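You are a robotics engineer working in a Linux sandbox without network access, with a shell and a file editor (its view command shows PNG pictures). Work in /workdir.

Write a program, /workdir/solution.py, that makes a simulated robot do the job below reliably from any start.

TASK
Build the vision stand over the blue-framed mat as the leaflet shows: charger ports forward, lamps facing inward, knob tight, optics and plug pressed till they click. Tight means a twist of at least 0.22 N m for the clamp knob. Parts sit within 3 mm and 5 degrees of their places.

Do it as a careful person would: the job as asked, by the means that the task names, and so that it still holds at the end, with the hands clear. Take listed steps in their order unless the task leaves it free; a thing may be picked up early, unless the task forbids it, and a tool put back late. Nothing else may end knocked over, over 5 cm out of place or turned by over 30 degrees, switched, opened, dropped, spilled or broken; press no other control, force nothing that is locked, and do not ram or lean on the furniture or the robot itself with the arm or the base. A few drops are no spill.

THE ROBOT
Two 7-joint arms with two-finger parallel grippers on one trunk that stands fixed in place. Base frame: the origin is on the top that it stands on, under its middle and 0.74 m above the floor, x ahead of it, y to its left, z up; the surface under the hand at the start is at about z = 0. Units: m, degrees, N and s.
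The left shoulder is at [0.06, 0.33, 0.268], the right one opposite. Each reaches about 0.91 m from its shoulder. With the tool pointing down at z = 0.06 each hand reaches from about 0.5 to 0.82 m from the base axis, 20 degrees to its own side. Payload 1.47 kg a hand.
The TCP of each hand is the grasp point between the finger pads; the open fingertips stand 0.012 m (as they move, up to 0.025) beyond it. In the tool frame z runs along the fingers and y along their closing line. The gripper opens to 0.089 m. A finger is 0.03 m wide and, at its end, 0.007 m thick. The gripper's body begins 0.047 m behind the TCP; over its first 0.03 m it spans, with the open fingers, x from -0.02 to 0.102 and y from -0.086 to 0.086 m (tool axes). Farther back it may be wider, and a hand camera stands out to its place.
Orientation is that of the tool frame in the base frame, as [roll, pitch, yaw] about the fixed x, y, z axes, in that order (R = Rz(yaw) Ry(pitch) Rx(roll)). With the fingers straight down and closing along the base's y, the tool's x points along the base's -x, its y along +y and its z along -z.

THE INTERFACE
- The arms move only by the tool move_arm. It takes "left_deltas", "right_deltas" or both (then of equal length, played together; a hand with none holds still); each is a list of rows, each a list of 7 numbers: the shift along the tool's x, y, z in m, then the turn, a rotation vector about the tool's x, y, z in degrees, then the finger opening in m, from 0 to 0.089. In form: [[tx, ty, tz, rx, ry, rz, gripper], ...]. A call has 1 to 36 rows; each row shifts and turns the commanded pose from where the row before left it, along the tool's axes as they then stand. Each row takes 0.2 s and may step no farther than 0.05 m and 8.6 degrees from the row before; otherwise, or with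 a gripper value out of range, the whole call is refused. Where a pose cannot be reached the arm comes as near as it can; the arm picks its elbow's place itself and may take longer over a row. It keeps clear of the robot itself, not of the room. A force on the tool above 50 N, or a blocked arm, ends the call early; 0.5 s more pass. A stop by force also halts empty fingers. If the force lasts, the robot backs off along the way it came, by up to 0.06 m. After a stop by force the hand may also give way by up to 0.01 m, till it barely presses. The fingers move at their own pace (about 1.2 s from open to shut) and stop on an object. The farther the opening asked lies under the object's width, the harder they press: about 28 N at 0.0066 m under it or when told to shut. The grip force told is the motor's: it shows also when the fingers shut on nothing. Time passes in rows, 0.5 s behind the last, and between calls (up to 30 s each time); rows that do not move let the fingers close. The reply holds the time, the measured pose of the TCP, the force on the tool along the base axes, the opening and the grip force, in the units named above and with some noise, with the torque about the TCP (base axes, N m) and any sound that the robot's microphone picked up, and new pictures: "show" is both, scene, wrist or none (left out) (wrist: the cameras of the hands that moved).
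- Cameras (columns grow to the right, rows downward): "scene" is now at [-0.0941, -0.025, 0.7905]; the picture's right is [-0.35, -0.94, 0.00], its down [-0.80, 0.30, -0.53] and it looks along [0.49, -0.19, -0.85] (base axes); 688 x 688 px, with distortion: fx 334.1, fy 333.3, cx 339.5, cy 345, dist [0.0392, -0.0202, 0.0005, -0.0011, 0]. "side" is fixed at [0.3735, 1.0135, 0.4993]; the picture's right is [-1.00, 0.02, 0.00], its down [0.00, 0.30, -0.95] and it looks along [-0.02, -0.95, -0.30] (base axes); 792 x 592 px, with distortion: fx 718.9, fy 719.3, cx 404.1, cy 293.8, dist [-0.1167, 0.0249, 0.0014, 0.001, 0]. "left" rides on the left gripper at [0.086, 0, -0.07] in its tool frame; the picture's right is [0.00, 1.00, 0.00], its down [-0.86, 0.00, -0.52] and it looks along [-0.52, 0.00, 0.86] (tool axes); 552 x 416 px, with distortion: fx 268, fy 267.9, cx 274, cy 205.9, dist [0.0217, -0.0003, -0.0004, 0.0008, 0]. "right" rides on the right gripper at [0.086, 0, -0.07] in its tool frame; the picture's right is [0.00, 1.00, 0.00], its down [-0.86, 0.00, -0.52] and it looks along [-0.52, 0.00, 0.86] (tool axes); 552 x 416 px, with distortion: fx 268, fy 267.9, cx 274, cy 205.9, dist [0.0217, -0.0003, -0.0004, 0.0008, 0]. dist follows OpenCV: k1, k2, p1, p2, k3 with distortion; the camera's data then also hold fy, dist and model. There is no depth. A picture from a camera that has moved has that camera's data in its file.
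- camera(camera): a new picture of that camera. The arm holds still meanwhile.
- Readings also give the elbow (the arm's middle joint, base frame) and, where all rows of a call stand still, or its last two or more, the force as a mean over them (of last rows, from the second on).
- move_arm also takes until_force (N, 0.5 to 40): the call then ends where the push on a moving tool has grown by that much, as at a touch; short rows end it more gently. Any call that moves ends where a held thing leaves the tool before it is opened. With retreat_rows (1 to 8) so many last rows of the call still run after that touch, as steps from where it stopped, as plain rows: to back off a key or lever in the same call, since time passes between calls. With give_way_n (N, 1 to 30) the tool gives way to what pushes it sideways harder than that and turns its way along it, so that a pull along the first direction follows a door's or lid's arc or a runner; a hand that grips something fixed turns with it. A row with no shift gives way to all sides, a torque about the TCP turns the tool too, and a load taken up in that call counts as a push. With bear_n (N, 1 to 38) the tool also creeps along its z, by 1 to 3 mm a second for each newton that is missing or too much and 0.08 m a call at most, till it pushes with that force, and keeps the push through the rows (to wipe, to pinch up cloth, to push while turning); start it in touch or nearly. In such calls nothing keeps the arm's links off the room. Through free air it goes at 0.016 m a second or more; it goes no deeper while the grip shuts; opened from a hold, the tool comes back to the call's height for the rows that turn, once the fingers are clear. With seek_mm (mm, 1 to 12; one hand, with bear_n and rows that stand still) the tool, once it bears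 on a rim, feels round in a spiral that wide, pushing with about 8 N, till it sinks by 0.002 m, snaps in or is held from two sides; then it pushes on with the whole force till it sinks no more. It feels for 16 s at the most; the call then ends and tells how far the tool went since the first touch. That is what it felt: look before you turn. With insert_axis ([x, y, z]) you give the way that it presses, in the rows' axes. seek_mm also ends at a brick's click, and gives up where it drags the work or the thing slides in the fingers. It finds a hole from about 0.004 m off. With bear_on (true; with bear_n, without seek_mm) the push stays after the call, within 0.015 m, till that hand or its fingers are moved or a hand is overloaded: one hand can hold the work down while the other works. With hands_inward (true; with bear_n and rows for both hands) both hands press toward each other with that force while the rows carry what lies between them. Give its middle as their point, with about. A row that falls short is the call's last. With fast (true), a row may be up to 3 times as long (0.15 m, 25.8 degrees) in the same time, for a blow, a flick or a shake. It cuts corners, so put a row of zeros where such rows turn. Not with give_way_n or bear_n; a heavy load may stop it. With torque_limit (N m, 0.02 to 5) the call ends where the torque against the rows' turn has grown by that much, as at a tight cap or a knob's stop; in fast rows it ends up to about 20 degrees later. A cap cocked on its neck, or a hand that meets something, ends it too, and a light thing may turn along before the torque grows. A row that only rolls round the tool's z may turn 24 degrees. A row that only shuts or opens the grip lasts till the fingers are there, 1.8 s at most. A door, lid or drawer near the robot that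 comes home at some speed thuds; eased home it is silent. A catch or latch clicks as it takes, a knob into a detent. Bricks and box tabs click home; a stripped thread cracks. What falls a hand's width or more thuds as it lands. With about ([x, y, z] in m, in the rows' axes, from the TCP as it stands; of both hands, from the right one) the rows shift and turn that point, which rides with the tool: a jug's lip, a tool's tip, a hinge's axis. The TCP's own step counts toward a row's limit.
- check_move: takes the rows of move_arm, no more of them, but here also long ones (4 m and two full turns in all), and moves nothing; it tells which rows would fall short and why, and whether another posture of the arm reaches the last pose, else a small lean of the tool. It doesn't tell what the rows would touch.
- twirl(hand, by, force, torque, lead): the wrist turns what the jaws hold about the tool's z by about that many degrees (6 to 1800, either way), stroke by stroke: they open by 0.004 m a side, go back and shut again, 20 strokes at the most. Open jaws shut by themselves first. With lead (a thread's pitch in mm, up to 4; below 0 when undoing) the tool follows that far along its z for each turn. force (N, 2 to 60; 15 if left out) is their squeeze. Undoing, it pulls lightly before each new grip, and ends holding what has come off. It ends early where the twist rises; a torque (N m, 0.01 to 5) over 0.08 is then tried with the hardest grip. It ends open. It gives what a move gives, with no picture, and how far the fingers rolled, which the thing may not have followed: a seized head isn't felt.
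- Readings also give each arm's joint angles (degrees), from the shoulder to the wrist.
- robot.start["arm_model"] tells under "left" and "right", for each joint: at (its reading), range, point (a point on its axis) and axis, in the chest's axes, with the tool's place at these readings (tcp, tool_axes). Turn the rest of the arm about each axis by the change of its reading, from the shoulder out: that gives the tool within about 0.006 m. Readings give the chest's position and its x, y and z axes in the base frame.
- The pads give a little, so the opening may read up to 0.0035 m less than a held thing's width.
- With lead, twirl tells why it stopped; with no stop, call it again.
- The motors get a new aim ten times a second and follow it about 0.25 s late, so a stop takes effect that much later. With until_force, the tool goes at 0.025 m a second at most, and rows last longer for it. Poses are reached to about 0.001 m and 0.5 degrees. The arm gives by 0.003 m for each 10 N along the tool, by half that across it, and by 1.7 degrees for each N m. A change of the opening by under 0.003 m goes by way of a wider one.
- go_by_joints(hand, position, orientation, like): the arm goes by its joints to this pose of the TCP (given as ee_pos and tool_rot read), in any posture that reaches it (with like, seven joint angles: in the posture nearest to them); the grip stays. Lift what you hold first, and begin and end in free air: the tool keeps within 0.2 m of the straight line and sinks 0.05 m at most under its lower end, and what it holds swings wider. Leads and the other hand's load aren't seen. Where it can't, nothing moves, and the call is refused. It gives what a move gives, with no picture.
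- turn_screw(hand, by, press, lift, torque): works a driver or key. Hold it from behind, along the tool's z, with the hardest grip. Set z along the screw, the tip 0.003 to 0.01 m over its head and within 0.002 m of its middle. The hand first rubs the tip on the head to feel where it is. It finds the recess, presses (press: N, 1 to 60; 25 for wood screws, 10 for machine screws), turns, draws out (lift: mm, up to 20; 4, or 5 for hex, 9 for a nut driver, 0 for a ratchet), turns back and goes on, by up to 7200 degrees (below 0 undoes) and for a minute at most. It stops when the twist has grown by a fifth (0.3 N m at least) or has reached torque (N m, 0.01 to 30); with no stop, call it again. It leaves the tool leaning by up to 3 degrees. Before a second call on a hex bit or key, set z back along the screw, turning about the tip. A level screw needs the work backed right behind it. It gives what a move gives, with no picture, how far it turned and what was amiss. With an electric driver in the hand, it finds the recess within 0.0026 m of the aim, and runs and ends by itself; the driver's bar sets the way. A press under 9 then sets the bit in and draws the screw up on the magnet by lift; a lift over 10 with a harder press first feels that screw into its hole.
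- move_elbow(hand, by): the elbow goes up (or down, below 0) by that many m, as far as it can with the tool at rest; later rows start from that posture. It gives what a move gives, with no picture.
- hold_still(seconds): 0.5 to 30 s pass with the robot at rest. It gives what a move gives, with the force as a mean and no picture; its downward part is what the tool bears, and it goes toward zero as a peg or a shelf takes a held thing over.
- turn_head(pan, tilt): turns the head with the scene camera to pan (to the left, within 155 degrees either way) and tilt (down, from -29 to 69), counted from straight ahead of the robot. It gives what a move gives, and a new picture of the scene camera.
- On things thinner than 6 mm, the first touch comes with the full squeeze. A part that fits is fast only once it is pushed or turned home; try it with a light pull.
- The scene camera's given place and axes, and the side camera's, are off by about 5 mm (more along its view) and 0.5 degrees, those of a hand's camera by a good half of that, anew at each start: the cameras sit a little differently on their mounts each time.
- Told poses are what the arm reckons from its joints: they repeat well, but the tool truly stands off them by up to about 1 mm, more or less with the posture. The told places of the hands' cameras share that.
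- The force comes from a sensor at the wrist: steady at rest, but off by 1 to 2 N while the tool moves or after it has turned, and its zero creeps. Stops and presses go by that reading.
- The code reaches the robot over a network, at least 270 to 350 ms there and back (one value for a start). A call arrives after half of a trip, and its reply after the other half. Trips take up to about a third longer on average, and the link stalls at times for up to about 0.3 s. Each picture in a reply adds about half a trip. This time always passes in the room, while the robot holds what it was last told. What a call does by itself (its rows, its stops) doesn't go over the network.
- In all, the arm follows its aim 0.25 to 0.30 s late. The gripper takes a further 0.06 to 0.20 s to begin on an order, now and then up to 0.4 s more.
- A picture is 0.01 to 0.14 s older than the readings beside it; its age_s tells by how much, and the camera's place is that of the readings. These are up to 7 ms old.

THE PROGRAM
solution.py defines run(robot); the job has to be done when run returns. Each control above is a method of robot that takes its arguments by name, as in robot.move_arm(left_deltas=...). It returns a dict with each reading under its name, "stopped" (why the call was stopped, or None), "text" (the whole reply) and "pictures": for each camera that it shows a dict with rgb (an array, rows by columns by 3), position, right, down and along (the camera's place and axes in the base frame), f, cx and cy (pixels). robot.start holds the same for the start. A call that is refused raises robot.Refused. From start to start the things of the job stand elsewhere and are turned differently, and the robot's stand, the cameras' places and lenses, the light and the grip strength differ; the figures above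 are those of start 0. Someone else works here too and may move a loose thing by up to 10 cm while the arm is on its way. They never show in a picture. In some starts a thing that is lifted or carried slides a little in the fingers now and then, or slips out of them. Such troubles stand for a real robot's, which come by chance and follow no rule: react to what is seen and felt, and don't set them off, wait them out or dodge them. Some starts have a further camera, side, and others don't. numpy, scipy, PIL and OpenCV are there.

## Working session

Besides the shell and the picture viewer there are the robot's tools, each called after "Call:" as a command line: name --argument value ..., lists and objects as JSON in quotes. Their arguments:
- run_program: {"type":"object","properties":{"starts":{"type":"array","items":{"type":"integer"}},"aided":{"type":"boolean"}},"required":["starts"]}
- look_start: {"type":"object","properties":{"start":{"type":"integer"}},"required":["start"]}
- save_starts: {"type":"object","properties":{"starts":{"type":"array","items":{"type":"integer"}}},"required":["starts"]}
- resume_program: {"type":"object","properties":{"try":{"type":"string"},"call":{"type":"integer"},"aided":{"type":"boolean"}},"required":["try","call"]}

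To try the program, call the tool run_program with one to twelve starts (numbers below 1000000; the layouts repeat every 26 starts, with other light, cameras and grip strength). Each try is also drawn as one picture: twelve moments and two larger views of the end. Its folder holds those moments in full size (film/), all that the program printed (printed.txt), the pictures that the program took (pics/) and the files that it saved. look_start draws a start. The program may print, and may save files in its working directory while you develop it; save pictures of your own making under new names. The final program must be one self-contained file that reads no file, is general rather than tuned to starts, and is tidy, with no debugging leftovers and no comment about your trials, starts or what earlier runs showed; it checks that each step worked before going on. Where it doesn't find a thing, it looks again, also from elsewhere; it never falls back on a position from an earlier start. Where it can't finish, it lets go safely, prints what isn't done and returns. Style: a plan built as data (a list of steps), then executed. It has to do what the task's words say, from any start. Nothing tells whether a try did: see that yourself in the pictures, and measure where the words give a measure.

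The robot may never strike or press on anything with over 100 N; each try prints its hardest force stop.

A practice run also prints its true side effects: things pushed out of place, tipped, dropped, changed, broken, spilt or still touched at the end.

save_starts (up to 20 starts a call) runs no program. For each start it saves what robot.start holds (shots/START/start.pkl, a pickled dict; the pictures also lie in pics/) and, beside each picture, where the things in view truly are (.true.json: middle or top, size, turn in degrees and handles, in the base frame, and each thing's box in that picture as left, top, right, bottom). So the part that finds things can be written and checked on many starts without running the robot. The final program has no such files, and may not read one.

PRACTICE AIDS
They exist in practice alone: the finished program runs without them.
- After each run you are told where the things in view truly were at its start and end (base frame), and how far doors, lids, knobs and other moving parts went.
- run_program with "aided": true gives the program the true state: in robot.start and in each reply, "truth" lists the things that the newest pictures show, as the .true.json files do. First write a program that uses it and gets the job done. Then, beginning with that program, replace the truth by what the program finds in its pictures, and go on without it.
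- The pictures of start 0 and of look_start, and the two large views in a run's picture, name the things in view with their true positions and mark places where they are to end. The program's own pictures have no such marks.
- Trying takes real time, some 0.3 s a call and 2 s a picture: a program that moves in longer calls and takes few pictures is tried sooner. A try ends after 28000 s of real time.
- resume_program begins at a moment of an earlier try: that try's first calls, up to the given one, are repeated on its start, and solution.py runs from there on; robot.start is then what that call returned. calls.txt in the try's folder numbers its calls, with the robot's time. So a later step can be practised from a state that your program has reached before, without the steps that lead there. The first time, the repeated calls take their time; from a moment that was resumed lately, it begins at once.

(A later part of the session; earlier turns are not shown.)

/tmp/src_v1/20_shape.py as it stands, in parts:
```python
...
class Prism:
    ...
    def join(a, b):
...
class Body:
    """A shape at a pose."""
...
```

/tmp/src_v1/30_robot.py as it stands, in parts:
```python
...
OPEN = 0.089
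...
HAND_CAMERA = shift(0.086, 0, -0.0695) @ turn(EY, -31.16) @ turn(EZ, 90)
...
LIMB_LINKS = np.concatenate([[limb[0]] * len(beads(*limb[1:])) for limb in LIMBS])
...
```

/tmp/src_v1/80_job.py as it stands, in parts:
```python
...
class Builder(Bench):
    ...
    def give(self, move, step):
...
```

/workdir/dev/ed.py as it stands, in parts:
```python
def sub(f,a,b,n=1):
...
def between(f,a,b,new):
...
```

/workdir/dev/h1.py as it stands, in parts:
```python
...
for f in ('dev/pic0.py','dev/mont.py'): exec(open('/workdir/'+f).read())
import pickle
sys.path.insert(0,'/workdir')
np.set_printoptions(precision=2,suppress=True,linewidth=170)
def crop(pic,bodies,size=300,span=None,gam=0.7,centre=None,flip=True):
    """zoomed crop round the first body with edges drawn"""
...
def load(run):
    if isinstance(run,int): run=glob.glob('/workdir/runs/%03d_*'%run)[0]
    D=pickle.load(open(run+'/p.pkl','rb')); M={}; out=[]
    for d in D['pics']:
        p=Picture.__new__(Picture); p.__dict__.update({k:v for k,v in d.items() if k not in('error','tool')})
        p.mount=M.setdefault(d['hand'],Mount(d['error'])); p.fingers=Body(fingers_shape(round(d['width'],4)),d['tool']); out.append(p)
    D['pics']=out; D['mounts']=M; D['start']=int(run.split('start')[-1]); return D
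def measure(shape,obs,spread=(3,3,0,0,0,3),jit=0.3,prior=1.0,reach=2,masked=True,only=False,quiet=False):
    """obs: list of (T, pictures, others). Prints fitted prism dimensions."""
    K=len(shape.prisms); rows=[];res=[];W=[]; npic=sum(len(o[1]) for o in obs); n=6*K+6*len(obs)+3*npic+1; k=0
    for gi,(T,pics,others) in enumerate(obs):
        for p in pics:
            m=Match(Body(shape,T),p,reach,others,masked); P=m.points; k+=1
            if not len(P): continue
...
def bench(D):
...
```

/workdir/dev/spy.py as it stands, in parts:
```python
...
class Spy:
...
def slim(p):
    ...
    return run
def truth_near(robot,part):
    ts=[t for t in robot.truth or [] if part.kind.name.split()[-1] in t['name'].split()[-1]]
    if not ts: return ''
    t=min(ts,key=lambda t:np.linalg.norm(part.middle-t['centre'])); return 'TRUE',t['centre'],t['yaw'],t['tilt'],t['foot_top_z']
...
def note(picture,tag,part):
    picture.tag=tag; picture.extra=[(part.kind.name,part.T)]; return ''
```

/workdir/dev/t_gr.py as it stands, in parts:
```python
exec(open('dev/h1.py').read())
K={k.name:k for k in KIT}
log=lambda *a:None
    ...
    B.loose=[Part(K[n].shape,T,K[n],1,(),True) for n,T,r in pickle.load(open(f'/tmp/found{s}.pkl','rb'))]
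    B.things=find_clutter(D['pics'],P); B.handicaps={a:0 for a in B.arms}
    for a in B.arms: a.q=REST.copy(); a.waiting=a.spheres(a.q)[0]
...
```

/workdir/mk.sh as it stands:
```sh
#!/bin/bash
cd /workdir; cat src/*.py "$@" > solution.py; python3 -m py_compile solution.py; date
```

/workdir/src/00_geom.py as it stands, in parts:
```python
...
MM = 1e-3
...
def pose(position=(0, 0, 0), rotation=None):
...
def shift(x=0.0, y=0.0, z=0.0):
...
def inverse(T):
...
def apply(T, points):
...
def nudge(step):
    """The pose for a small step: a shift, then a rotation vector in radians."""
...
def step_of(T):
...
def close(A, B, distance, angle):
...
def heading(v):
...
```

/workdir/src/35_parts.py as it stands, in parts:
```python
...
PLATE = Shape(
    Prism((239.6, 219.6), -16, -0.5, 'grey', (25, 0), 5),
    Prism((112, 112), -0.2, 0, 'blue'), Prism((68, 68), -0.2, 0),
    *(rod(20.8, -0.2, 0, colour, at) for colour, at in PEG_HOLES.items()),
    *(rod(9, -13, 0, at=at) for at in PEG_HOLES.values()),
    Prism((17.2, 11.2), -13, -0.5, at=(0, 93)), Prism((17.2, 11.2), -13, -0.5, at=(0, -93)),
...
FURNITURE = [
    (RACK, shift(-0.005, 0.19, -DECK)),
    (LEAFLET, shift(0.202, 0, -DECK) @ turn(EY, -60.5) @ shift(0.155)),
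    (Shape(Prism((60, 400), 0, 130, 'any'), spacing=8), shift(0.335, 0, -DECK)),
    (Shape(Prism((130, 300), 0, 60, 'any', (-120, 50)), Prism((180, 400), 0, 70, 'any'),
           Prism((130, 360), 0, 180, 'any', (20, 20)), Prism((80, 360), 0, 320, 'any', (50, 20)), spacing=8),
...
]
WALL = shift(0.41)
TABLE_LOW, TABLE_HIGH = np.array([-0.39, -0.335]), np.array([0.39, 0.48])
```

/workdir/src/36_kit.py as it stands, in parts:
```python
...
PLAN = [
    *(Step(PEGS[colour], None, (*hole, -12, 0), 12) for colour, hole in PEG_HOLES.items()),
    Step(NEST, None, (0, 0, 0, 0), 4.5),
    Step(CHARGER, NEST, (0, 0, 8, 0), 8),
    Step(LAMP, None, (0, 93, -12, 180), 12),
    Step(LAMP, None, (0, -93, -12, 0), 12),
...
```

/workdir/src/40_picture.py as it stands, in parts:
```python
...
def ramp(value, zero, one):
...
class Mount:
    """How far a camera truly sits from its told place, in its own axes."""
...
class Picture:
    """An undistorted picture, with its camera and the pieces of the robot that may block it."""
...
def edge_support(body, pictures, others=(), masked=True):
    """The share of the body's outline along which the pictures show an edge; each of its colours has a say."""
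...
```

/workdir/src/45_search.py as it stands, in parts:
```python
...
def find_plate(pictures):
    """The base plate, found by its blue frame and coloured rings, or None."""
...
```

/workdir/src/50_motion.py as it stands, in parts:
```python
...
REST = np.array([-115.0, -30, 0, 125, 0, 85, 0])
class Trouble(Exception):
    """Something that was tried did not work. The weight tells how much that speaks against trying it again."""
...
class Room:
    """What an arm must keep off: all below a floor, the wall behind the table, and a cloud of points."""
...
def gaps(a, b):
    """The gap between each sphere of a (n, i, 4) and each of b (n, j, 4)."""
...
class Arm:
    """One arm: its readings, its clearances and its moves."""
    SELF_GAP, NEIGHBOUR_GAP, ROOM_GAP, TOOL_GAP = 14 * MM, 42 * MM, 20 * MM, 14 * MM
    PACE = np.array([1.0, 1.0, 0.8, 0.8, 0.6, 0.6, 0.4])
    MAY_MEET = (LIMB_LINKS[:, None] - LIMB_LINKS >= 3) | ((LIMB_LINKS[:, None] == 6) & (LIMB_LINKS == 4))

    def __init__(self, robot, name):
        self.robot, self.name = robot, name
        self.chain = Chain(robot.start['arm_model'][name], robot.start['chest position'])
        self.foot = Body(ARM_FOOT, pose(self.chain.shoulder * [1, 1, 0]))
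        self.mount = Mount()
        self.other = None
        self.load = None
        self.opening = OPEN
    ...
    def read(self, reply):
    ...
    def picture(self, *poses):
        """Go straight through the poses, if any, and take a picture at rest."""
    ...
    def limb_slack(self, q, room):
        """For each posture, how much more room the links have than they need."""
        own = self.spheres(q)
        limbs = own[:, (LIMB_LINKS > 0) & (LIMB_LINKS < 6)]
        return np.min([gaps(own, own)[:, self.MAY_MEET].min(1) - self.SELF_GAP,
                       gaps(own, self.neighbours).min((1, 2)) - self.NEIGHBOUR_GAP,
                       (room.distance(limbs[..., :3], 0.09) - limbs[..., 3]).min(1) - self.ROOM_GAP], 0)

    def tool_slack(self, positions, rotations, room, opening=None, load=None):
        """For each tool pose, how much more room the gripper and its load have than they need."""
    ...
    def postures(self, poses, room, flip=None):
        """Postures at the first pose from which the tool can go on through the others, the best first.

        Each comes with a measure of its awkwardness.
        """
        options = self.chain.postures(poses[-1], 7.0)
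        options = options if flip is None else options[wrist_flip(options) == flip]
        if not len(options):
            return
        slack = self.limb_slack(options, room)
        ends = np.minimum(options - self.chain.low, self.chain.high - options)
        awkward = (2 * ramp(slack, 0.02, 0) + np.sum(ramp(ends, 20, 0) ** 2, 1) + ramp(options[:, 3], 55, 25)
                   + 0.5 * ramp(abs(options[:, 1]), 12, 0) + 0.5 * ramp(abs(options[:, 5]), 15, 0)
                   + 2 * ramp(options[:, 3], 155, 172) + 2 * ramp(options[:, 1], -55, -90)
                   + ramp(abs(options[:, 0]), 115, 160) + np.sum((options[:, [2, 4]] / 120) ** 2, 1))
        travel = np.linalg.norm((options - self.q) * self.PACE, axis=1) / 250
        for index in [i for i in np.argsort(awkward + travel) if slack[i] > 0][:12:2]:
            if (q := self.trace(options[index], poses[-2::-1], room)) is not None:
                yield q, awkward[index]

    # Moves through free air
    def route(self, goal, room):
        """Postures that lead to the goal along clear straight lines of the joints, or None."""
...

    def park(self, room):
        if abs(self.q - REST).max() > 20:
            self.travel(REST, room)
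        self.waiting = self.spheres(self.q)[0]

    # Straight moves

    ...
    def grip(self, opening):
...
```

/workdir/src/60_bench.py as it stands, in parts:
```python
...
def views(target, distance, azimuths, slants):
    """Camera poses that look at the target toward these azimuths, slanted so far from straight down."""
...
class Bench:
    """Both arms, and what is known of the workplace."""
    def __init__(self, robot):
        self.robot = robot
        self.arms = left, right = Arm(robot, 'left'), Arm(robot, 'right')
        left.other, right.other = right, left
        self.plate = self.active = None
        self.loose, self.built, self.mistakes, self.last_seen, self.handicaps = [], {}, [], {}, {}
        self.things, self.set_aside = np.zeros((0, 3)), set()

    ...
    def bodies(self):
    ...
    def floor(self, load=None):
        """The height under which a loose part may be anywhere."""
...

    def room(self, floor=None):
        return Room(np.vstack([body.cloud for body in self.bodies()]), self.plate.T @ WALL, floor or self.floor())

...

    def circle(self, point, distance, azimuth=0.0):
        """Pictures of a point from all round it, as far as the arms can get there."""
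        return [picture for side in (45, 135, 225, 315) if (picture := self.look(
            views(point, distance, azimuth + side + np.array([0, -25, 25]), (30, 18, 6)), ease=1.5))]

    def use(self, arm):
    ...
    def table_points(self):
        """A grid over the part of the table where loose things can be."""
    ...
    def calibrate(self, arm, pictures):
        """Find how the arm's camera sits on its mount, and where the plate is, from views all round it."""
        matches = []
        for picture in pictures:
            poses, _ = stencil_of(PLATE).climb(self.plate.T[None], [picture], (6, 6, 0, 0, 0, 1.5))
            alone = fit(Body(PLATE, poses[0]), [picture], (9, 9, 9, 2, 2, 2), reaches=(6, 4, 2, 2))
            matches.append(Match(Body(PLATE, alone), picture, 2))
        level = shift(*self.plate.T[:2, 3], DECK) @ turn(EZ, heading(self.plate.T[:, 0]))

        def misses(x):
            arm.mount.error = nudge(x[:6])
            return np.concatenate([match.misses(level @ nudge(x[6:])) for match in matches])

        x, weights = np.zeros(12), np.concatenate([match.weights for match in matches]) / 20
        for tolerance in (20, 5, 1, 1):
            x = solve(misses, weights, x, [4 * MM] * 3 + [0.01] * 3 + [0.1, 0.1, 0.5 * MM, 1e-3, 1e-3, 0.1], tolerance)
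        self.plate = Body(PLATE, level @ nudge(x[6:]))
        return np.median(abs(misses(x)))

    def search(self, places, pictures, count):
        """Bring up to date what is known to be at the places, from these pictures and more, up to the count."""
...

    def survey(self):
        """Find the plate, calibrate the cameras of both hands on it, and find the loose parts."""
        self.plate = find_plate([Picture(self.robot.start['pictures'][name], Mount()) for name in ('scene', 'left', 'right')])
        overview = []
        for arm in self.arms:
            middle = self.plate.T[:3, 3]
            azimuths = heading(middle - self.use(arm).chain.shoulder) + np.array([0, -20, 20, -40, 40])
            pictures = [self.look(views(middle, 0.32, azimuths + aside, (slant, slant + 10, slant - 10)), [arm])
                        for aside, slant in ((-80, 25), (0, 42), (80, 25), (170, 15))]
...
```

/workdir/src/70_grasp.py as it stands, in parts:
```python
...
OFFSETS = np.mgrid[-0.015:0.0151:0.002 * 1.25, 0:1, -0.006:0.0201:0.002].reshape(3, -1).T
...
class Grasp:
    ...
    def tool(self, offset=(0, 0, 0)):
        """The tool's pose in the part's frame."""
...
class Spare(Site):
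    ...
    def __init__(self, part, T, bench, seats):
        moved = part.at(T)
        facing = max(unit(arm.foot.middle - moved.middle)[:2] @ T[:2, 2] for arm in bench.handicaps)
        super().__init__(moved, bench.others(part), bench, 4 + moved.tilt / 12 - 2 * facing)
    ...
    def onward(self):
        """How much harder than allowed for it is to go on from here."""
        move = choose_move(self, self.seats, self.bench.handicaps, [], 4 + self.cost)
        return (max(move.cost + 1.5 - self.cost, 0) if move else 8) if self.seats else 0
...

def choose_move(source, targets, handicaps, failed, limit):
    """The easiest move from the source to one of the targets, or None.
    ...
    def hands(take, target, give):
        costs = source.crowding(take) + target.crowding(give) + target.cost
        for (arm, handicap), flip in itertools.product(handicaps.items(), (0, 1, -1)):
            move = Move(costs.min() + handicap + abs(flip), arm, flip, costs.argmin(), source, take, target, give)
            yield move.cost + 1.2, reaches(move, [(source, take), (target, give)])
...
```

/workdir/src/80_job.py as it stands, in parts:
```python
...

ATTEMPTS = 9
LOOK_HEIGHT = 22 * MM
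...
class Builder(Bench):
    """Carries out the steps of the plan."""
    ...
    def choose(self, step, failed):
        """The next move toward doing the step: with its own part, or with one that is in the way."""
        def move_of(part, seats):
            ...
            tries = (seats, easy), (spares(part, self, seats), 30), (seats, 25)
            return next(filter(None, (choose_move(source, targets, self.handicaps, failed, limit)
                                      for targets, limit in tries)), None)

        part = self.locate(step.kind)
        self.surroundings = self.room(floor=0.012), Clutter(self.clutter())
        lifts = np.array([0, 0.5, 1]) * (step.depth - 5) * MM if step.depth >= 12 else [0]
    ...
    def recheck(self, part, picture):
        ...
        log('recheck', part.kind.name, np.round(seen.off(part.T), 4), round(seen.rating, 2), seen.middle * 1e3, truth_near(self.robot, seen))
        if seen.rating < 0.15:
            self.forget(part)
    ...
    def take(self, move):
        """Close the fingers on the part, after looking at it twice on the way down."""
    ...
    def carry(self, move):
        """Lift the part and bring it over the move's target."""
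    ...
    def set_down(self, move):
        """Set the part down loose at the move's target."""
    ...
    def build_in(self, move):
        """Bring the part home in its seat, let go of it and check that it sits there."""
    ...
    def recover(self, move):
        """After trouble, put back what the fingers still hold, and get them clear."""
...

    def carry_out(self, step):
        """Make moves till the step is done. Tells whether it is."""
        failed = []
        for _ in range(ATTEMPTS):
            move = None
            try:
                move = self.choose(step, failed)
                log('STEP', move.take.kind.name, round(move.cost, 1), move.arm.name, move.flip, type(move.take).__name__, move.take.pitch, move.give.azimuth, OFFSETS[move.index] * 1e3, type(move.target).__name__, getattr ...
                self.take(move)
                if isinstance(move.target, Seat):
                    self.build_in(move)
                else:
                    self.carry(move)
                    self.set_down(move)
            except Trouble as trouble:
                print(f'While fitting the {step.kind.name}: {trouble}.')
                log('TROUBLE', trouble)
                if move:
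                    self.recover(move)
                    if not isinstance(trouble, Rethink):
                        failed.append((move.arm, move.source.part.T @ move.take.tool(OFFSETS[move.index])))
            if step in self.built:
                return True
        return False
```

```bash
cd /workdir && export OMP_NUM_THREADS=1 OPENBLAS_NUM_THREADS=1 && cat > /tmp/e.py <<'E'
exec(open('dev/ed.py').read())
f='src/50_motion.py'
sub(f,"""    MAY_MEET = (LIMB_LINKS[:, None] - LIMB_LINKS >= 3) | ((LIMB_LINKS[:, None] == 6) & (LIMB_LINKS == 4))
""","""    HAND = LIMB_LINKS[:, None] == 6
    OWN_GAPS = np.select([HAND & (LIMB_LINKS == 0), LIMB_LINKS[:, None] + HAND - LIMB_LINKS >= 3],
                         [NEIGHBOUR_GAP, SELF_GAP], -np.inf)
""")
sub(f,"SELF_GAP, NEIGHBOUR_GAP, ROOM_GAP, TOOL_GAP = 14 * MM, 42 * MM,","SELF_GAP, NEIGHBOUR_GAP, ROOM_GAP, TOOL_GAP = 14 * MM, 44 * MM,")
sub(f,"gaps(own, own)[:, self.MAY_MEET].min(1) - self.SELF_GAP,","(gaps(own, own) - self.OWN_GAPS).min((1, 2)),")
sub(f,"                yield q, awkward[index]\n","                yield q, awkward[index] + 2 * ramp(self.limb_slack(q, room)[0], 0.016, 0)\n")
sub(f,"""    def park(self, room):
        if abs(self.q - REST).max() > 20:
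            self.travel(REST, room)
""","""    def park(self, room):
        for _ in range(2):
            if abs(self.q - REST).max() > 20:
                with suppress(Blocked):
                    self.travel(REST, room)
""")
sub('src/35_parts.py',"WALL = shift(0.41)","WALL = shift(0.41)\nBERTH = np.array([-0.012, 0, 0.008])  # Kept from the leaflets, on top of the usual gaps, when passing them.")
f='src/60_bench.py'
between(f,"    def room(self","    def circle",'''    def room(self, low=False):
        """The room for passing over the table or, if low, for reaching down to it."""
        points = [body.cloud for body in self.bodies()]
        if not low:
            points += [apply(self.plate.T @ pose(BERTH) @ T, shape.cloud) for shape, T in FURNITURE]
        return Room(np.vstack(points), self.plate.T @ WALL, 0.012 if low else self.floor())

    def look(self, eyes, arms=None, ease=1.0):
        """A picture from the first of these camera poses that one of the arms takes with ease, or None."""
        room = self.room()
        for eye in eyes:
            T = eye @ inverse(HAND_CAMERA)
            if self.arms[0].tool_slack(T[:3, 3], T[:3, :3], room, OPEN) < 0 or any(
                    close(eye, other, 0.08, 40) for other in self.blocked_views):
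                continue
            options = [(*posture, arm) for arm in arms or self.calibrated
                       for posture in itertools.islice(arm.postures([T], room), 1)]
            for q, awkward, arm in sorted(options, key=lambda o: o[1] + 0.4 * (o[2] is not self.active)):
                try:
                    if awkward < ease and self.use(arm).travel(q, room):
                        if arm.opening < OPEN:
                            arm.grip(OPEN)
                        return arm.picture()
                except Blocked:
                    self.blocked_views.append(eye)
        return None

''')
sub(f,"""        self.loose, self.built, self.mistakes, self.last_seen, self.handicaps = [], {}, [], {}, {}
""","""        self.calibrated, self.blocked_views = [], []
        self.loose, self.built, self.mistakes, self.last_seen = [], {}, [], {}
""")
between(f,"    def survey(self)",None,'''    def sight_plate(self):
        """The base plate as the first pictures show it, or else as the head sees it when it looks round."""
        pictures = [Picture(self.robot.start['pictures'][name], Mount()) for name in ('scene', 'left', 'right')]
        for pan, tilt in ((0, 55), (-30, 50), (30, 50), (-10, 65), (0, 45)):
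            if plate := find_plate(pictures):
                return plate
            pictures = [Picture(self.robot.turn_head(pan=pan, tilt=tilt)['pictures']['scene'], Mount())]
        raise Trouble('the base plate is not to be found')

    def survey(self):
        """Find the plate, calibrate the cameras of both hands on it, and find the loose parts."""
        self.plate = self.sight_plate()
        overview = []
        for (ease, distance), arm in itertools.product(((1.0, 0.32), (3.0, 0.36)), self.arms):
            if arm not in self.calibrated:
                middle = self.plate.T[:3, 3]
                azimuths = heading(middle - self.use(arm).chain.shoulder) + np.array([0, -20, 20, -40, 40])
                pictures = [picture for aside, slant in ((-80, 25), (0, 42), (80, 25), (170, 15)) if (
                    picture := self.look(views(middle, distance, azimuths + aside, slant + np.array([0, 10, -10])),
                                         [arm], ease))]
                if len(pictures) >= 3 and self.calibrate(arm, pictures):
                    overview += pictures
                    self.calibrated.append(arm)
        if not self.calibrated:
            raise Trouble('neither hand gets a good view of the base plate')
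        self.search(self.table_points(), overview, len(overview) + 10)


''')
sub(f,'''from views all round it."""
        matches = []''','''from views all round it.

        Tells whether the pictures agree on that.
        """
        matches = []''')
sub(f,"""        self.plate = Body(PLATE, level @ nudge(x[6:]))
        return np.median(abs(misses(x)))
""","""        log('calibrated', arm.name, len(pictures), np.median(abs(misses(x))), step_of(arm.mount.error) * 1e3)
        if np.median(abs(misses(x))) > 0.6:
            arm.mount.error = pose()
            return False
        self.plate = Body(PLATE, level @ nudge(x[6:]))
        return True
""")
f='src/70_grasp.py'
s=open(f).read()
s=s.replace("for arm in bench.handicaps","for arm in bench.calibrated").replace("self.seats, self.bench.handicaps, [],","self.seats, [],").replace("def choose_move(source, targets, handicaps, failed, limit)","def choose_move(source, targets, failed, limit)")
s=s.replace("for (arm, handicap), flip in itertools.product(handicaps.items(), (0, 1, -1)):","for arm, flip in itertools.product(source.bench.calibrated, (0, 1, -1)):").replace("costs.min() + handicap + abs(flip)","costs.min() + abs(flip)")
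open(f,'w').write(s)
f='src/80_job.py'
sub(f,"""choose_move(source, targets, self.handicaps, failed, limit)
                                      for targets, limit in tries)), None)""","""choose_move(source, targets, failed, limit) for targets, limit in tries)), None)""")
sub(f,"self.room(floor=0.012)","self.room(low=True)")
sub(f,"ATTEMPTS = 9","ATTEMPTS = 12")
sub(f,"if seen.rating < 0.15:","if seen.rating < 0.15 and edge_support(seen, [picture], others) < 0.65:")
between(f,"    def carry_out",None,'''    def carry_out(self, step):
        """Make moves till the step is done."""
        failed = []
        for _ in range(ATTEMPTS):
            move = None
            try:
                move = self.choose(step, failed)
                log('STEP', move.take.kind.name, round(move.cost, 1), move.arm.name, move.flip, type(move.take).__name__, move.take.pitch, move.give.azimuth, OFFSETS[move.index] * 1e3, type(move.target).__name__, getattr(move.target, 'lift', None), round(move.source.part.tilt), round(move.target.part.tilt))
                self.take(move)
                if isinstance(move.target, Seat):
                    self.build_in(move)
                else:
                    self.carry(move)
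                    self.set_down(move)
            except Trouble as trouble:
                print(f'While fitting the {step.kind.name}: {trouble}.')
                log('TROUBLE', trouble)
                if move:
                    self.recover(move)
                    failed.append((move.arm, move.source.part.T @ move.take.tool(OFFSETS[move.index]), trouble.weight))
            if step in self.built:
                return
        raise Trouble(f'the {step.kind.name} could not be fitted')

    def stand_back(self):
        if self.active:
            self.active.park(self.room())


def run(robot):
    cv2.setNumThreads(1)
    builder = Builder(robot)
    try:
        builder.survey()
        for step in PLAN:
            builder.carry_out(step)
    except (Trouble, robot.Refused) as trouble:
        print(f'Stopping: {trouble}.')
    builder.stand_back()
    undone = [step.kind.name for step in PLAN if step not in builder.built]
    print(f'Not done: {", ".join(undone)}.' if undone else 'The vision stand is built.')
''')
f='dev/spy.py'
between(f,"PICS=[]","def truth_near",'''import traceback as _tb, cProfile as _cp, resource as _res
_PF=open('p.pks','wb'); _N=[0]
def dump(**d): _pickle.dump(d,_PF); _PF.flush()
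_pic=Arm.picture
def _picture(self,*a,**k):
    p=_pic(self,*a,**k); p.hand=self.name; p.width=self.width; p.q=self.q; p.n=self.robot.n; p.id=_N[0]; _N[0]+=1; dump(**slim(p),truth=self.robot.truth); log('    pic',p.id); return p
Arm.picture=_picture
_cal=Bench.calibrate
def _calibrate(self,arm,pictures):
    ok=_cal(self,arm,pictures); dump(plate=self.plate.T,hand=arm.name,error=arm.mount.error); return ok
Bench.calibrate=_calibrate
def guarded(f):
    def run(robot):
        robot=Spy(robot); pr=_cp.Profile()
        if PROFILE: pr.enable()
        try: f(robot)
        except Exception as e: log(_tb.format_exc()); print('CRASH',repr(e)[:150])
        if PROFILE: pr.disable(); pr.dump_stats('prof')
        print(round(_time.time()-robot.t0),round(robot.inside),'cpu',round(_time.process_time()),'MB',_res.getrusage(0).ru_maxrss//1000,_time.strftime('%X'))
    return run
PROFILE=False
run=guarded(run)
''')
sub(f,"    picture.tag=tag; picture.extra=[(part.kind.name,part.T)]; return ''","    dump(id=picture.id,tag=tag,extra=[(part.kind.name,part.T)]); return ''")
f='dev/h1.py'
sub(f,"    D=pickle.load(open(run+'/p.pkl','rb')); M={}; out=[]\n","""    M={}; out=[]
    if os.path.exists(run+'/p.pks'):
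        D=dict(pics=[]); fh=open(run+'/p.pks','rb')
        while True:
            try: d=pickle.load(fh)
            except Exception: break
            if 'rgb' in d: D['pics'].append(d)
            elif 'plate' in d: D['plate']=d['plate']; M[d['hand']]=Mount(d['error'])
            else: D['pics'][d['id']].update(d)
    else: D=pickle.load(open(run+'/p.pkl','rb'))
""")
sub(f,"import pickle\n","import pickle\nlog=lambda *a:None\ntruth_near=truth_in_hand=note=lambda *a:''\n")
sub('dev/t_gr.py',"B.handicaps={a:0 for a in B.arms}","B.calibrated=list(B.arms)")
E
python3 /tmp/e.py; grep -n handicap src/*; cat > dev/t_sv.py <<'E'
exec(open('dev/h1.py').read())
def travel(self,goal,room):
    r=self.route(goal,room)
    if r is None: print('noroute',end=' '); return False
    self.q=goal; return True
Arm.travel=travel; Arm.picture=lambda self:1
for s in sys.argv[1:]:
    class R: start=pickle.load(open(f'/workdir/shots/{s}/start.pkl','rb'))
    B=Bench(R); out=[]; t0=time.time()
    B.calibrate=lambda arm,p:(out.append((arm.name,len(p))),True)[1]; B.search=lambda *a:None
    B.survey(); print(s,out,round(time.time()-t0),end='; ',flush=True)
E
(python3 dev/t_sv.py $(seq 0 12) > /tmp/a.txt & python3 dev/t_sv.py $(seq 13 25) > /tmp/b.txt; wait); cat /tmp/a.txt /tmp/b.txt; ls -la runs/019_start0 | head -20
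```

```text
0 [('left', 4), ('right', 4)] 4; 1 [('left', 4), ('right', 4)] 2; 2 [('left', 4), ('right', 4)] 3; 3 [('left', 4), ('right', 4)] 2; 4 [('left', 4), ('right', 4)] 3; 5 [('left', 4), ('right', 4)] 2; 6 [('left', 4), ('right', 4)] 2; 7 [('left', 4), ('right', 4)] 3; 8 [('left', 4), ('right', 4)] 3; 9 [('left', 4), ('right', 4)] 3; 10 [('left', 4), ('right', 4)] 3; 11 [('left', 4), ('right', 4)] 3; 12 [('left', 4), ('right', 4)] 3; 13 [('left', 4), ('right', 4)] 6; 14 [('left', 4), ('right', 4)] 3; 15 [('left', 4), ('right', 4)] 2; 16 [('left', 4), ('right', 4)] 2; 17 [('left', 4), ('right', 4)] 2; 18 [('left', 4), ('right', 4)] 3; 19 [('left', 4), ('right', 4)] 2; 20 [('right', 4), ('left', 3)] 3; 21 [('left', 4), ('right', 4)] 3; 22 [('left', 4), ('right', 4)] 3; 23 [('left', 4), ('right', 4)] 3; 24 [('left', 4), ('right', 4)] 2; 25 [('left', 4), ('right', 4)] 3; total 84816
drwxr-xr-x  4 agent agent     4096 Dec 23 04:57 .
drwxr-xr-x 53 agent agent     4096 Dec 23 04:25 ..
-rw-r--r--  1 agent agent    11620 Jan  1  1970 calls.txt
drwxr-xr-x  2 agent agent     4096 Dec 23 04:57 film
-rw-r--r--  1 agent agent  1112057 Jan  1  1970 film.png
-rw-r--r--  1 agent agent    89411 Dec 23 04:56 log.txt
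-rw-r--r--  1 agent agent 85486040 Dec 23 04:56 p.pkl
drwxr-xr-x  2 agent agent    12288 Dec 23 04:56 pics
-rw-r--r--  1 agent agent      477 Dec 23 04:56 printed.txt
-rw-r--r--  1 agent agent   112473 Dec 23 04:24 solution.py
```

```bash
cd /workdir && echo "PROFILE=True" > dev/pf.py && ./mk.sh dev/spy.py dev/pf.py
```

```text
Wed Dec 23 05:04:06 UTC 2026
```

Call:
run_program --starts '[1,2,4,5,7,9,14,17]' --aided true

```text
start 1: the program ran to its end; ended at 2190 s after 721 calls; force stops 1, the hardest at 50 N; side effects: none; picture: runs/020_start1/film.png
truly, at the start (base frame, m): corner peg middle [0.165, -0.06, 0.015], turned -1.0 degrees; corner peg middle [0.225, 0.207, 0.015], turned -110.0 degrees; corner peg middle [0.335, 0.077, 0.015], turned 151.0 degrees; corner peg middle [0.399, -0.18, 0.008], turned 24.0 degrees; side lamp middle [0.292, 0.199, 0.032], turned 157.0 degrees; side lamp middle [0.298, 0.109, 0.036], turned -90.0 degrees; part nest middle [0.098, 0.02, 0.008], turned 172.0 degrees; demo charger middle [0.065, -0.217, 0.015], turned -63.0 degrees; column middle [0.204, -0.212, 0.085], turned -108.0 degrees; camera arm middle [0.394, -0.23, 0.01], turned -90.0 degrees; clamp collar middle [0.444, 0.15, 0.005], turned -129.0 degrees; clamp knob middle [0.354, 0.208, 0.011], turned 3.0 degrees; ring light middle [0.095, -0.106, 0.014], turned 138.0 degrees; lens middle [0.301, -0.32, 0.021], turned -29.0 degrees; camera middle [0.191, -0.305, 0.019], turned -142.0 degrees; radio plug middle [0.104, 0.193, 0.018], turned -41.0 degrees
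truly, at the end (base frame, m): corner peg middle [0.223, 0.007, 0.019], turned 114.0 degrees; corner peg middle [0.223, -0.117, 0.019], turned 37.0 degrees; corner peg middle [0.347, 0.007, 0.019], turned 99.0 degrees; corner peg middle [0.347, -0.117, 0.019], turned 161.0 degrees; side lamp middle [0.285, 0.038, 0.036], turned -90.0 degrees; side lamp middle [0.285, -0.148, 0.036], turned 90.0 degrees; part nest middle [0.285, -0.055, 0.024], turned -90.0 degrees; demo charger middle [0.285, -0.055, 0.039], turned -91.0 degrees; column middle [0.397, -0.055, 0.101], turned -180.0 degrees; camera arm middle [0.334, -0.056, 0.155], turned -89.0 degrees; clamp collar middle [0.398, -0.055, 0.17], turned -105.0 degrees; clamp knob middle [0.397, -0.055, 0.186], turned 76.0 degrees; ring light middle [0.284, -0.056, 0.154], turned -172.0 degrees; lens middle [0.283, -0.056, 0.167], turned -72.0 degrees; camera middle [0.283, -0.056, 0.201], turned -124.0 degrees; radio plug middle [0.283, -0.056, 0.228], turned 94.0 degrees
While fitting the black peg: the left arm was stopped: stopped in row 9 (left hand): the held thing left the tool; the commanded pose is now the measured one.
While fitting the black peg: the left arm was stopped: stopped (left hand): the force on the tool passed its limit at 50 N (the readings are from after the stop); the commanded pose is now the measured one.
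While fitting the charger: the left arm was stopped: stopped in row 7 (left hand): the held thing left the tool; the commanded pose is now the measured one.
While fitting the camera arm: the left arm was stopped: stopped (left hand): the held thing left the tool; the commanded pose is now the measured one.
The vision stand is built.
2453 1929 cpu 305 MB 667 05:45:27

start 2: the program ran to its end; ended at 1728 s after 536 calls; force stops 1, the hardest at 53 N; side effects: vision camera is still touched; picture: runs/020_start2/film.png
truly, at the start (base frame, m): corner peg middle [0.412, -0.174, 0.008], turned 168.0 degrees; corner peg middle [0.33, -0.058, 0.015], turned -147.0 degrees; corner peg middle [0.214, -0.362, 0.008], turned 87.0 degrees; corner peg middle [0.121, -0.133, 0.015], turned -63.0 degrees; side lamp middle [0.497, -0.144, 0.032], turned -27.0 degrees; side lamp middle [0.191, -0.191, 0.032], turned -79.0 degrees; part nest middle [0.076, -0.552, 0.008], turned 120.0 degrees; demo charger middle [0.222, -0.488, 0.015], turned -71.0 degrees; column middle [0.41, -0.594, 0.085], turned 91.0 degrees; camera arm middle [0.444, -0.48, 0.01], turned -90.0 degrees; clamp collar middle [0.466, -0.051, 0.005], turned -126.0 degrees; clamp knob middle [0.535, -0.018, 0.011], turned 79.0 degrees; ring light middle [0.614, -0.579, 0.014], turned 170.0 degrees; lens middle [0.316, -0.553, 0.021], turned -72.0 degrees; camera middle [0.11, -0.42, 0.019], turned 88.0 degrees; radio plug middle [0.177, -0.319, 0.018], turned 9.0 degrees
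truly, at the end (base frame, m): corner peg middle [0.273, -0.243, 0.019], turned 116.0 degrees; corner peg middle [0.273, -0.367, 0.019], turned -54.0 degrees; corner peg middle [0.397, -0.243, 0.019], turned -78.0 degrees; corner peg middle [0.397, -0.367, 0.019], turned -170.0 degrees; side lamp middle [0.335, -0.212, 0.036], turned -90.0 degrees; side lamp middle [0.335, -0.398, 0.036], turned 90.0 degrees; part nest middle [0.335, -0.305, 0.024], turned -90.0 degrees; demo charger middle [0.335, -0.305, 0.039], turned -90.0 degrees; column middle [0.448, -0.305, 0.101], turned 0.0 degrees; camera arm middle [0.384, -0.305, 0.155], turned -90.0 degrees; clamp collar middle [0.447, -0.305, 0.17], turned -30.0 degrees; clamp knob middle [0.447, -0.305, 0.186], turned 168.0 degrees; ring light middle [0.334, -0.305, 0.155], turned 168.0 degrees; lens middle [0.334, -0.305, 0.167], turned 12.0 degrees; camera middle [-0.082, -0.634, 0.322], turned 67.0 degrees; radio plug middle [0.177, -0.319, 0.018], turned 9.0 degrees
While fitting the yellow peg: the right arm has no clear way.
While fitting the camera arm: the camera arm is not where it was.
While fitting the camera: the right arm cannot reach that far.
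Stopping: the right arm cannot reach that far.
Not done: camera, radio plug.
2039 1354 cpu 297 MB 675 05:38:45

start 4: the program did not end by itself; ended at 897 s after 313 calls; force stops 0; side effects: vision charger is still touched; picture: runs/020_start4/film.png
truly, at the start (base frame, m): corner peg middle [0.213, -0.196, 0.015], turned 137.0 degrees; corner peg middle [0.219, 0.067, 0.008], turned -178.0 degrees; corner peg middle [0.47, 0.034, 0.015], turned -61.0 degrees; corner peg middle [0.427, 0.047, 0.015], turned -142.0 degrees; side lamp middle [0.135, -0.109, 0.032], turned -158.0 degrees; side lamp middle [0.495, -0.05, 0.032], turned 19.0 degrees; part nest middle [0.204, -0.38, 0.008], turned -124.0 degrees; demo charger middle [0.057, -0.463, 0.015], turned 124.0 degrees; column middle [0.319, -0.403, 0.085], turned -26.0 degrees; camera arm middle [0.432, -0.445, 0.01], turned -16.0 degrees; clamp collar middle [0.499, -0.245, 0.005], turned 12.0 degrees; clamp knob middle [0.265, 0.057, 0.011], turned -158.0 degrees; ring light middle [0.185, -0.255, 0.014], turned -177.0 degrees; lens middle [0.613, -0.481, 0.021], turned 122.0 degrees; camera middle [0.212, -0.116, 0.019], turned 76.0 degrees; radio plug middle [0.193, 0.139, 0.018], turned -5.0 degrees
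truly, at the end (base frame, m): corner peg middle [0.273, -0.143, 0.019], turned 166.0 degrees; corner peg middle [0.273, -0.267, 0.019], turned 35.0 degrees; corner peg middle [0.397, -0.143, 0.019], turned 58.0 degrees; corner peg middle [0.397, -0.267, 0.019], turned -169.0 degrees; side lamp middle [0.135, -0.109, 0.032], turned -158.0 degrees; side lamp middle [0.495, -0.05, 0.032], turned 19.0 degrees; part nest middle [0.335, -0.205, 0.024], turned -90.0 degrees; demo charger middle [0.336, -0.206, 0.039], turned -90.0 degrees; column middle [0.319, -0.403, 0.085], turned -26.0 degrees; camera arm middle [0.432, -0.445, 0.01], turned -16.0 degrees; clamp collar middle [0.499, -0.245, 0.005], turned 12.0 degrees; clamp knob middle [0.265, 0.057, 0.011], turned -158.0 degrees; ring light middle [0.185, -0.255, 0.014], turned -177.0 degrees; lens middle [0.613, -0.481, 0.021], turned 122.0 degrees; camera middle [0.212, -0.116, 0.019], turned 76.0 degrees; radio plug middle [0.193, 0.139, 0.018], turned -5.0 degrees
While fitting the charger: the right arm was stopped: stopped in row 3 (right hand): the held thing left the tool; the commanded pose is now the measured one.
While fitting the charger: the right arm was stopped: stopped in row 7 (right hand): the held thing left the tool; the commanded pose is now the measured one.

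start 5: the program did not end by itself; ended at 1183 s after 403 calls; force stops 0; side effects: vision lamp1 is still touched; picture: runs/020_start5/film.png
truly, at the start (base frame, m): corner peg middle [0.226, 0.208, 0.008], turned -59.0 degrees; corner peg middle [0.258, 0.074, 0.008], turned -1.0 degrees; corner peg middle [0.166, -0.083, 0.015], turned 18.0 degrees; corner peg middle [0.171, 0.073, 0.015], turned 99.0 degrees; side lamp middle [0.303, 0.218, 0.015], turned -2.0 degrees; side lamp middle [0.225, -0.155, 0.032], turned 96.0 degrees; part nest middle [0.187, -0.284, 0.008], turned 87.0 degrees; demo charger middle [0.134, -0.192, 0.015], turned -111.0 degrees; column middle [0.363, -0.297, 0.085], turned 63.0 degrees; camera arm middle [0.434, -0.22, 0.01], turned -85.0 degrees; clamp collar middle [0.543, 0.274, 0.005], turned 177.0 degrees; clamp knob middle [0.462, 0.206, 0.011], turned -27.0 degrees; ring light middle [0.591, -0.344, 0.014], turned 151.0 degrees; lens middle [0.3, -0.215, 0.021], turned 165.0 degrees; camera middle [0.122, -0.017, 0.019], turned 118.0 degrees; radio plug middle [0.277, 0.214, 0.008], turned -7.0 degrees
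truly, at the end (base frame, m): corner peg middle [0.273, 0.007, 0.019], turned 59.0 degrees; corner peg middle [0.273, -0.117, 0.019], turned 42.0 degrees; corner peg middle [0.397, 0.007, 0.019], turned 99.0 degrees; corner peg middle [0.397, -0.117, 0.019], turned 26.0 degrees; side lamp middle [0.303, 0.218, 0.015], turned -2.0 degrees; side lamp middle [0.333, 0.04, 0.071], turned -90.0 degrees; part nest middle [0.335, -0.055, 0.024], turned -90.0 degrees; demo charger middle [0.335, -0.054, 0.039], turned -90.0 degrees; column middle [0.363, -0.297, 0.085], turned 63.0 degrees; camera arm middle [0.434, -0.22, 0.01], turned -85.0 degrees; clamp collar middle [0.543, 0.274, 0.005], turned 177.0 degrees; clamp knob middle [0.462, 0.206, 0.011], turned -27.0 degrees; ring light middle [0.591, -0.344, 0.014], turned 151.0 degrees; lens middle [0.3, -0.215, 0.021], turned 165.0 degrees; camera middle [0.122, -0.017, 0.019], turned 118.0 degrees; radio plug middle [0.277, 0.214, 0.008], turned -7.0 degrees

start 7: the program ran to its end; ended at 1583 s after 511 calls; force stops 0; side effects: none; picture: runs/020_start7/film.png
truly, at the start (base frame, m): corner peg middle [0.06, -0.067, 0.015], turned -3.0 degrees; corner peg middle [0.443, 0.043, 0.015], turned 111.0 degrees; corner peg middle [0.415, 0.224, 0.015], turned 163.0 degrees; corner peg middle [0.369, 0.064, 0.015], turned -122.0 degrees; side lamp middle [0.463, -0.044, 0.014], turned 42.0 degrees; side lamp middle [0.355, 0.194, 0.032], turned -150.0 degrees; part nest middle [0.042, -0.211, 0.008], turned -117.0 degrees; demo charger middle [0.142, 0.002, 0.015], turned -14.0 degrees; column middle [0.49, -0.296, 0.085], turned -75.0 degrees; camera arm middle [0.377, -0.223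, 0.01], turned -86.0 degrees; clamp collar middle [0.439, 0.158, 0.005], turned -23.0 degrees; clamp knob middle [0.084, 0.138, 0.011], turned -176.0 degrees; ring light middle [0.195, -0.389, 0.014], turned 166.0 degrees; lens middle [0.344, -0.305, 0.021], turned 179.0 degrees; camera middle [0.196, -0.245, 0.019], turned -84.0 degrees; radio plug middle [0.295, 0.161, 0.023], turned 130.0 degrees
truly, at the end (base frame, m): corner peg middle [0.223, 0.007, 0.019], turned -70.0 degrees; corner peg middle [0.223, -0.117, 0.019], turned 121.0 degrees; corner peg middle [0.347, 0.007, 0.019], turned -5.0 degrees; corner peg middle [0.347, -0.117, 0.019], turned 143.0 degrees; side lamp middle [0.285, -0.148, 0.036], turned 91.0 degrees; side lamp middle [0.285, 0.038, 0.036], turned -90.0 degrees; part nest middle [0.285, -0.055, 0.024], turned 90.0 degrees; demo charger middle [0.285, -0.055, 0.039], turned -90.0 degrees; column middle [0.397, -0.055, 0.101], turned -90.0 degrees; camera arm middle [0.334, -0.055, 0.155], turned -90.0 degrees; clamp collar middle [0.397, -0.056, 0.17], turned 4.0 degrees; clamp knob middle [0.397, -0.055, 0.186], turned -104.0 degrees; ring light middle [0.284, -0.056, 0.154], turned -145.0 degrees; lens middle [0.284, -0.056, 0.167], turned 72.0 degrees; camera middle [0.283, -0.056, 0.201], turned -160.0 degrees; radio plug middle [0.284, -0.056, 0.228], turned 87.0 degrees
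The vision stand is built.
1912 1299 cpu 252 MB 559 05:36:26

start 9: the program ran to its end; ended at 1943 s after 602 calls; force stops 1, the hardest at 50 N; side effects: none; picture: runs/020_start9/film.png
truly, at the start (base frame, m): corner peg middle [0.421, 0.202, 0.015], turned 175.0 degrees; corner peg middle [0.301, 0.216, 0.015], turned -102.0 degrees; corner peg middle [0.062, 0.045, 0.015], turned 50.0 degrees; corner peg middle [0.452, 0.075, 0.015], turned -82.0 degrees; side lamp middle [0.216, 0.211, 0.021], turned -179.0 degrees; side lamp middle [0.133, 0.022, 0.032], turned -140.0 degrees; part nest middle [0.06, -0.224, 0.008], turned 77.0 degrees; demo charger middle [0.068, -0.078, 0.015], turned -7.0 degrees; column middle [0.494, -0.33, 0.085], turned 18.0 degrees; camera arm middle [0.374, -0.221, 0.01], turned -87.0 degrees; clamp collar middle [0.508, 0.239, 0.005], turned -71.0 degrees; clamp knob middle [0.44, 0.133, 0.011], turned 67.0 degrees; ring light middle [0.328, -0.316, 0.014], turned 28.0 degrees; lens middle [0.417, -0.346, 0.021], turned 16.0 degrees; camera middle [0.212, -0.203, 0.019], turned -54.0 degrees; radio plug middle [0.226, 0.08, 0.018], turned -134.0 degrees
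truly, at the end (base frame, m): corner peg middle [0.223, 0.007, 0.019], turned -85.0 degrees; corner peg middle [0.223, -0.117, 0.019], turned 175.0 degrees; corner peg middle [0.347, 0.007, 0.019], turned 112.0 degrees; corner peg middle [0.347, -0.117, 0.019], turned -177.0 degrees; side lamp middle [0.285, -0.148, 0.036], turned 90.0 degrees; side lamp middle [0.285, 0.038, 0.036], turned -90.0 degrees; part nest middle [0.285, -0.055, 0.024], turned 90.0 degrees; demo charger middle [0.285, -0.055, 0.039], turned -89.0 degrees; column middle [0.397, -0.055, 0.101], turned -90.0 degrees; camera arm middle [0.334, -0.054, 0.155], turned -90.0 degrees; clamp collar middle [0.397, -0.055, 0.17], turned -30.0 degrees; clamp knob middle [0.397, -0.055, 0.186], turned 49.0 degrees; ring light middle [0.283, -0.054, 0.154], turned -116.0 degrees; lens middle [0.283, -0.054, 0.167], turned -33.0 degrees; camera middle [0.283, -0.054, 0.201], turned -92.0 degrees; radio plug middle [0.283, -0.054, 0.228], turned -144.0 degrees
While fitting the side lamp: the right arm cannot reach that far.
While fitting the side lamp: the right arm cannot reach that far.
While fitting the side lamp: the right arm cannot reach that far.
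The vision stand is built.
2200 1504 cpu 291 MB 613 05:41:25

start 14: the program ran to its end; ended at 2020 s after 638 calls; force stops 0; side effects: none; picture: runs/020_start14/film.png
truly, at the start (base frame, m): corner peg middle [0.103, -0.16, 0.015], turned -165.0 degrees; corner peg middle [0.362, -0.175, 0.008], turned 180.0 degrees; corner peg middle [0.054, -0.208, 0.015], turned -170.0 degrees; corner peg middle [0.312, -0.174, 0.008], turned -176.0 degrees; side lamp middle [0.564, -0.034, 0.032], turned 22.0 degrees; side lamp middle [0.181, -0.222, 0.032], turned -157.0 degrees; part nest middle [0.256, -0.586, 0.008], turned 67.0 degrees; demo charger middle [0.142, -0.429, 0.015], turned 88.0 degrees; column middle [0.126, -0.572, 0.085], turned 129.0 degrees; camera arm middle [0.442, -0.495, 0.01], turned -92.0 degrees; clamp collar middle [0.497, -0.265, 0.005], turned 116.0 degrees; clamp knob middle [0.48, -0.13, 0.011], turned -137.0 degrees; ring light middle [0.295, -0.468, 0.014], turned -35.0 degrees; lens middle [0.51, -0.572, 0.021], turned 158.0 degrees; camera middle [0.18, -0.305, 0.019], turned 72.0 degrees; radio plug middle [0.478, -0.023, 0.018], turned -65.0 degrees
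truly, at the end (base frame, m): corner peg middle [0.273, -0.243, 0.019], turned 91.0 degrees; corner peg middle [0.273, -0.367, 0.019], turned -123.0 degrees; corner peg middle [0.397, -0.243, 0.019], turned -92.0 degrees; corner peg middle [0.397, -0.367, 0.019], turned 97.0 degrees; side lamp middle [0.335, -0.212, 0.036], turned -90.0 degrees; side lamp middle [0.335, -0.398, 0.036], turned 90.0 degrees; part nest middle [0.335, -0.305, 0.024], turned 90.0 degrees; demo charger middle [0.334, -0.304, 0.039], turned -90.0 degrees; column middle [0.447, -0.305, 0.101], turned 0.0 degrees; camera arm middle [0.384, -0.305, 0.155], turned -90.0 degrees; clamp collar middle [0.447, -0.305, 0.17], turned -177.0 degrees; clamp knob middle [0.447, -0.305, 0.186], turned -173.0 degrees; ring light middle [0.334, -0.305, 0.154], turned -98.0 degrees; lens middle [0.334, -0.305, 0.167], turned 26.0 degrees; camera middle [0.334, -0.305, 0.201], turned 44.0 degrees; radio plug middle [0.334, -0.305, 0.228], turned -175.0 degrees
The vision stand is built.
2229 1192 cpu 307 MB 713 05:41:52

start 17: the program ran to its end; ended at 2002 s after 647 calls; force stops 0; side effects: none; picture: runs/020_start17/film.png
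truly, at the start (base frame, m): corner peg middle [0.092, -0.061, 0.015], turned 81.0 degrees; corner peg middle [0.478, 0.018, 0.015], turned 163.0 degrees; corner peg middle [0.246, 0.014, 0.015], turned -94.0 degrees; corner peg middle [0.32, 0.023, 0.008], turned -170.0 degrees; side lamp middle [0.509, -0.068, 0.027], turned -91.0 degrees; side lamp middle [0.206, -0.026, 0.032], turned 6.0 degrees; part nest middle [0.167, -0.175, 0.008], turned 12.0 degrees; demo charger middle [0.195, -0.38, 0.015], turned -115.0 degrees; column middle [0.433, -0.394, 0.085], turned 3.0 degrees; camera arm middle [0.439, -0.266, 0.01], turned -89.0 degrees; clamp collar middle [0.534, 0.229, 0.005], turned -52.0 degrees; clamp knob middle [0.477, 0.16, 0.011], turned 30.0 degrees; ring light middle [0.188, -0.264, 0.014], turned -102.0 degrees; lens middle [0.359, -0.407, 0.021], turned 8.0 degrees; camera middle [0.285, -0.262, 0.019], turned -16.0 degrees; radio plug middle [0.155, 0.036, 0.018], turned 129.0 degrees
truly, at the end (base frame, m): corner peg middle [0.273, -0.043, 0.019], turned 77.0 degrees; corner peg middle [0.273, -0.167, 0.019], turned -135.0 degrees; corner peg middle [0.397, -0.043, 0.019], turned 9.0 degrees; corner peg middle [0.397, -0.167, 0.019], turned -138.0 degrees; side lamp middle [0.335, -0.012, 0.036], turned -89.0 degrees; side lamp middle [0.335, -0.198, 0.036], turned 90.0 degrees; part nest middle [0.335, -0.105, 0.024], turned -90.0 degrees; demo charger middle [0.336, -0.105, 0.039], turned -90.0 degrees; column middle [0.447, -0.104, 0.101], turned -90.0 degrees; camera arm middle [0.384, -0.103, 0.155], turned -91.0 degrees; clamp collar middle [0.447, -0.104, 0.17], turned 116.0 degrees; clamp knob middle [0.447, -0.104, 0.186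], turned 77.0 degrees; ring light middle [0.335, -0.102, 0.154], turned -1.0 degrees; lens middle [0.335, -0.102, 0.167], turned 126.0 degrees; camera middle [0.334, -0.102, 0.201], turned 50.0 degrees; radio plug middle [0.334, -0.102, 0.228], turned -105.0 degrees
While fitting the black peg: the black peg is not to be found.
While fitting the column: the right arm was stopped: stopped (right hand): the held thing left the tool; the commanded pose is now the measured one.
The vision stand is built.
2228 1230 cpu 286 MB 681 05:41:42
```

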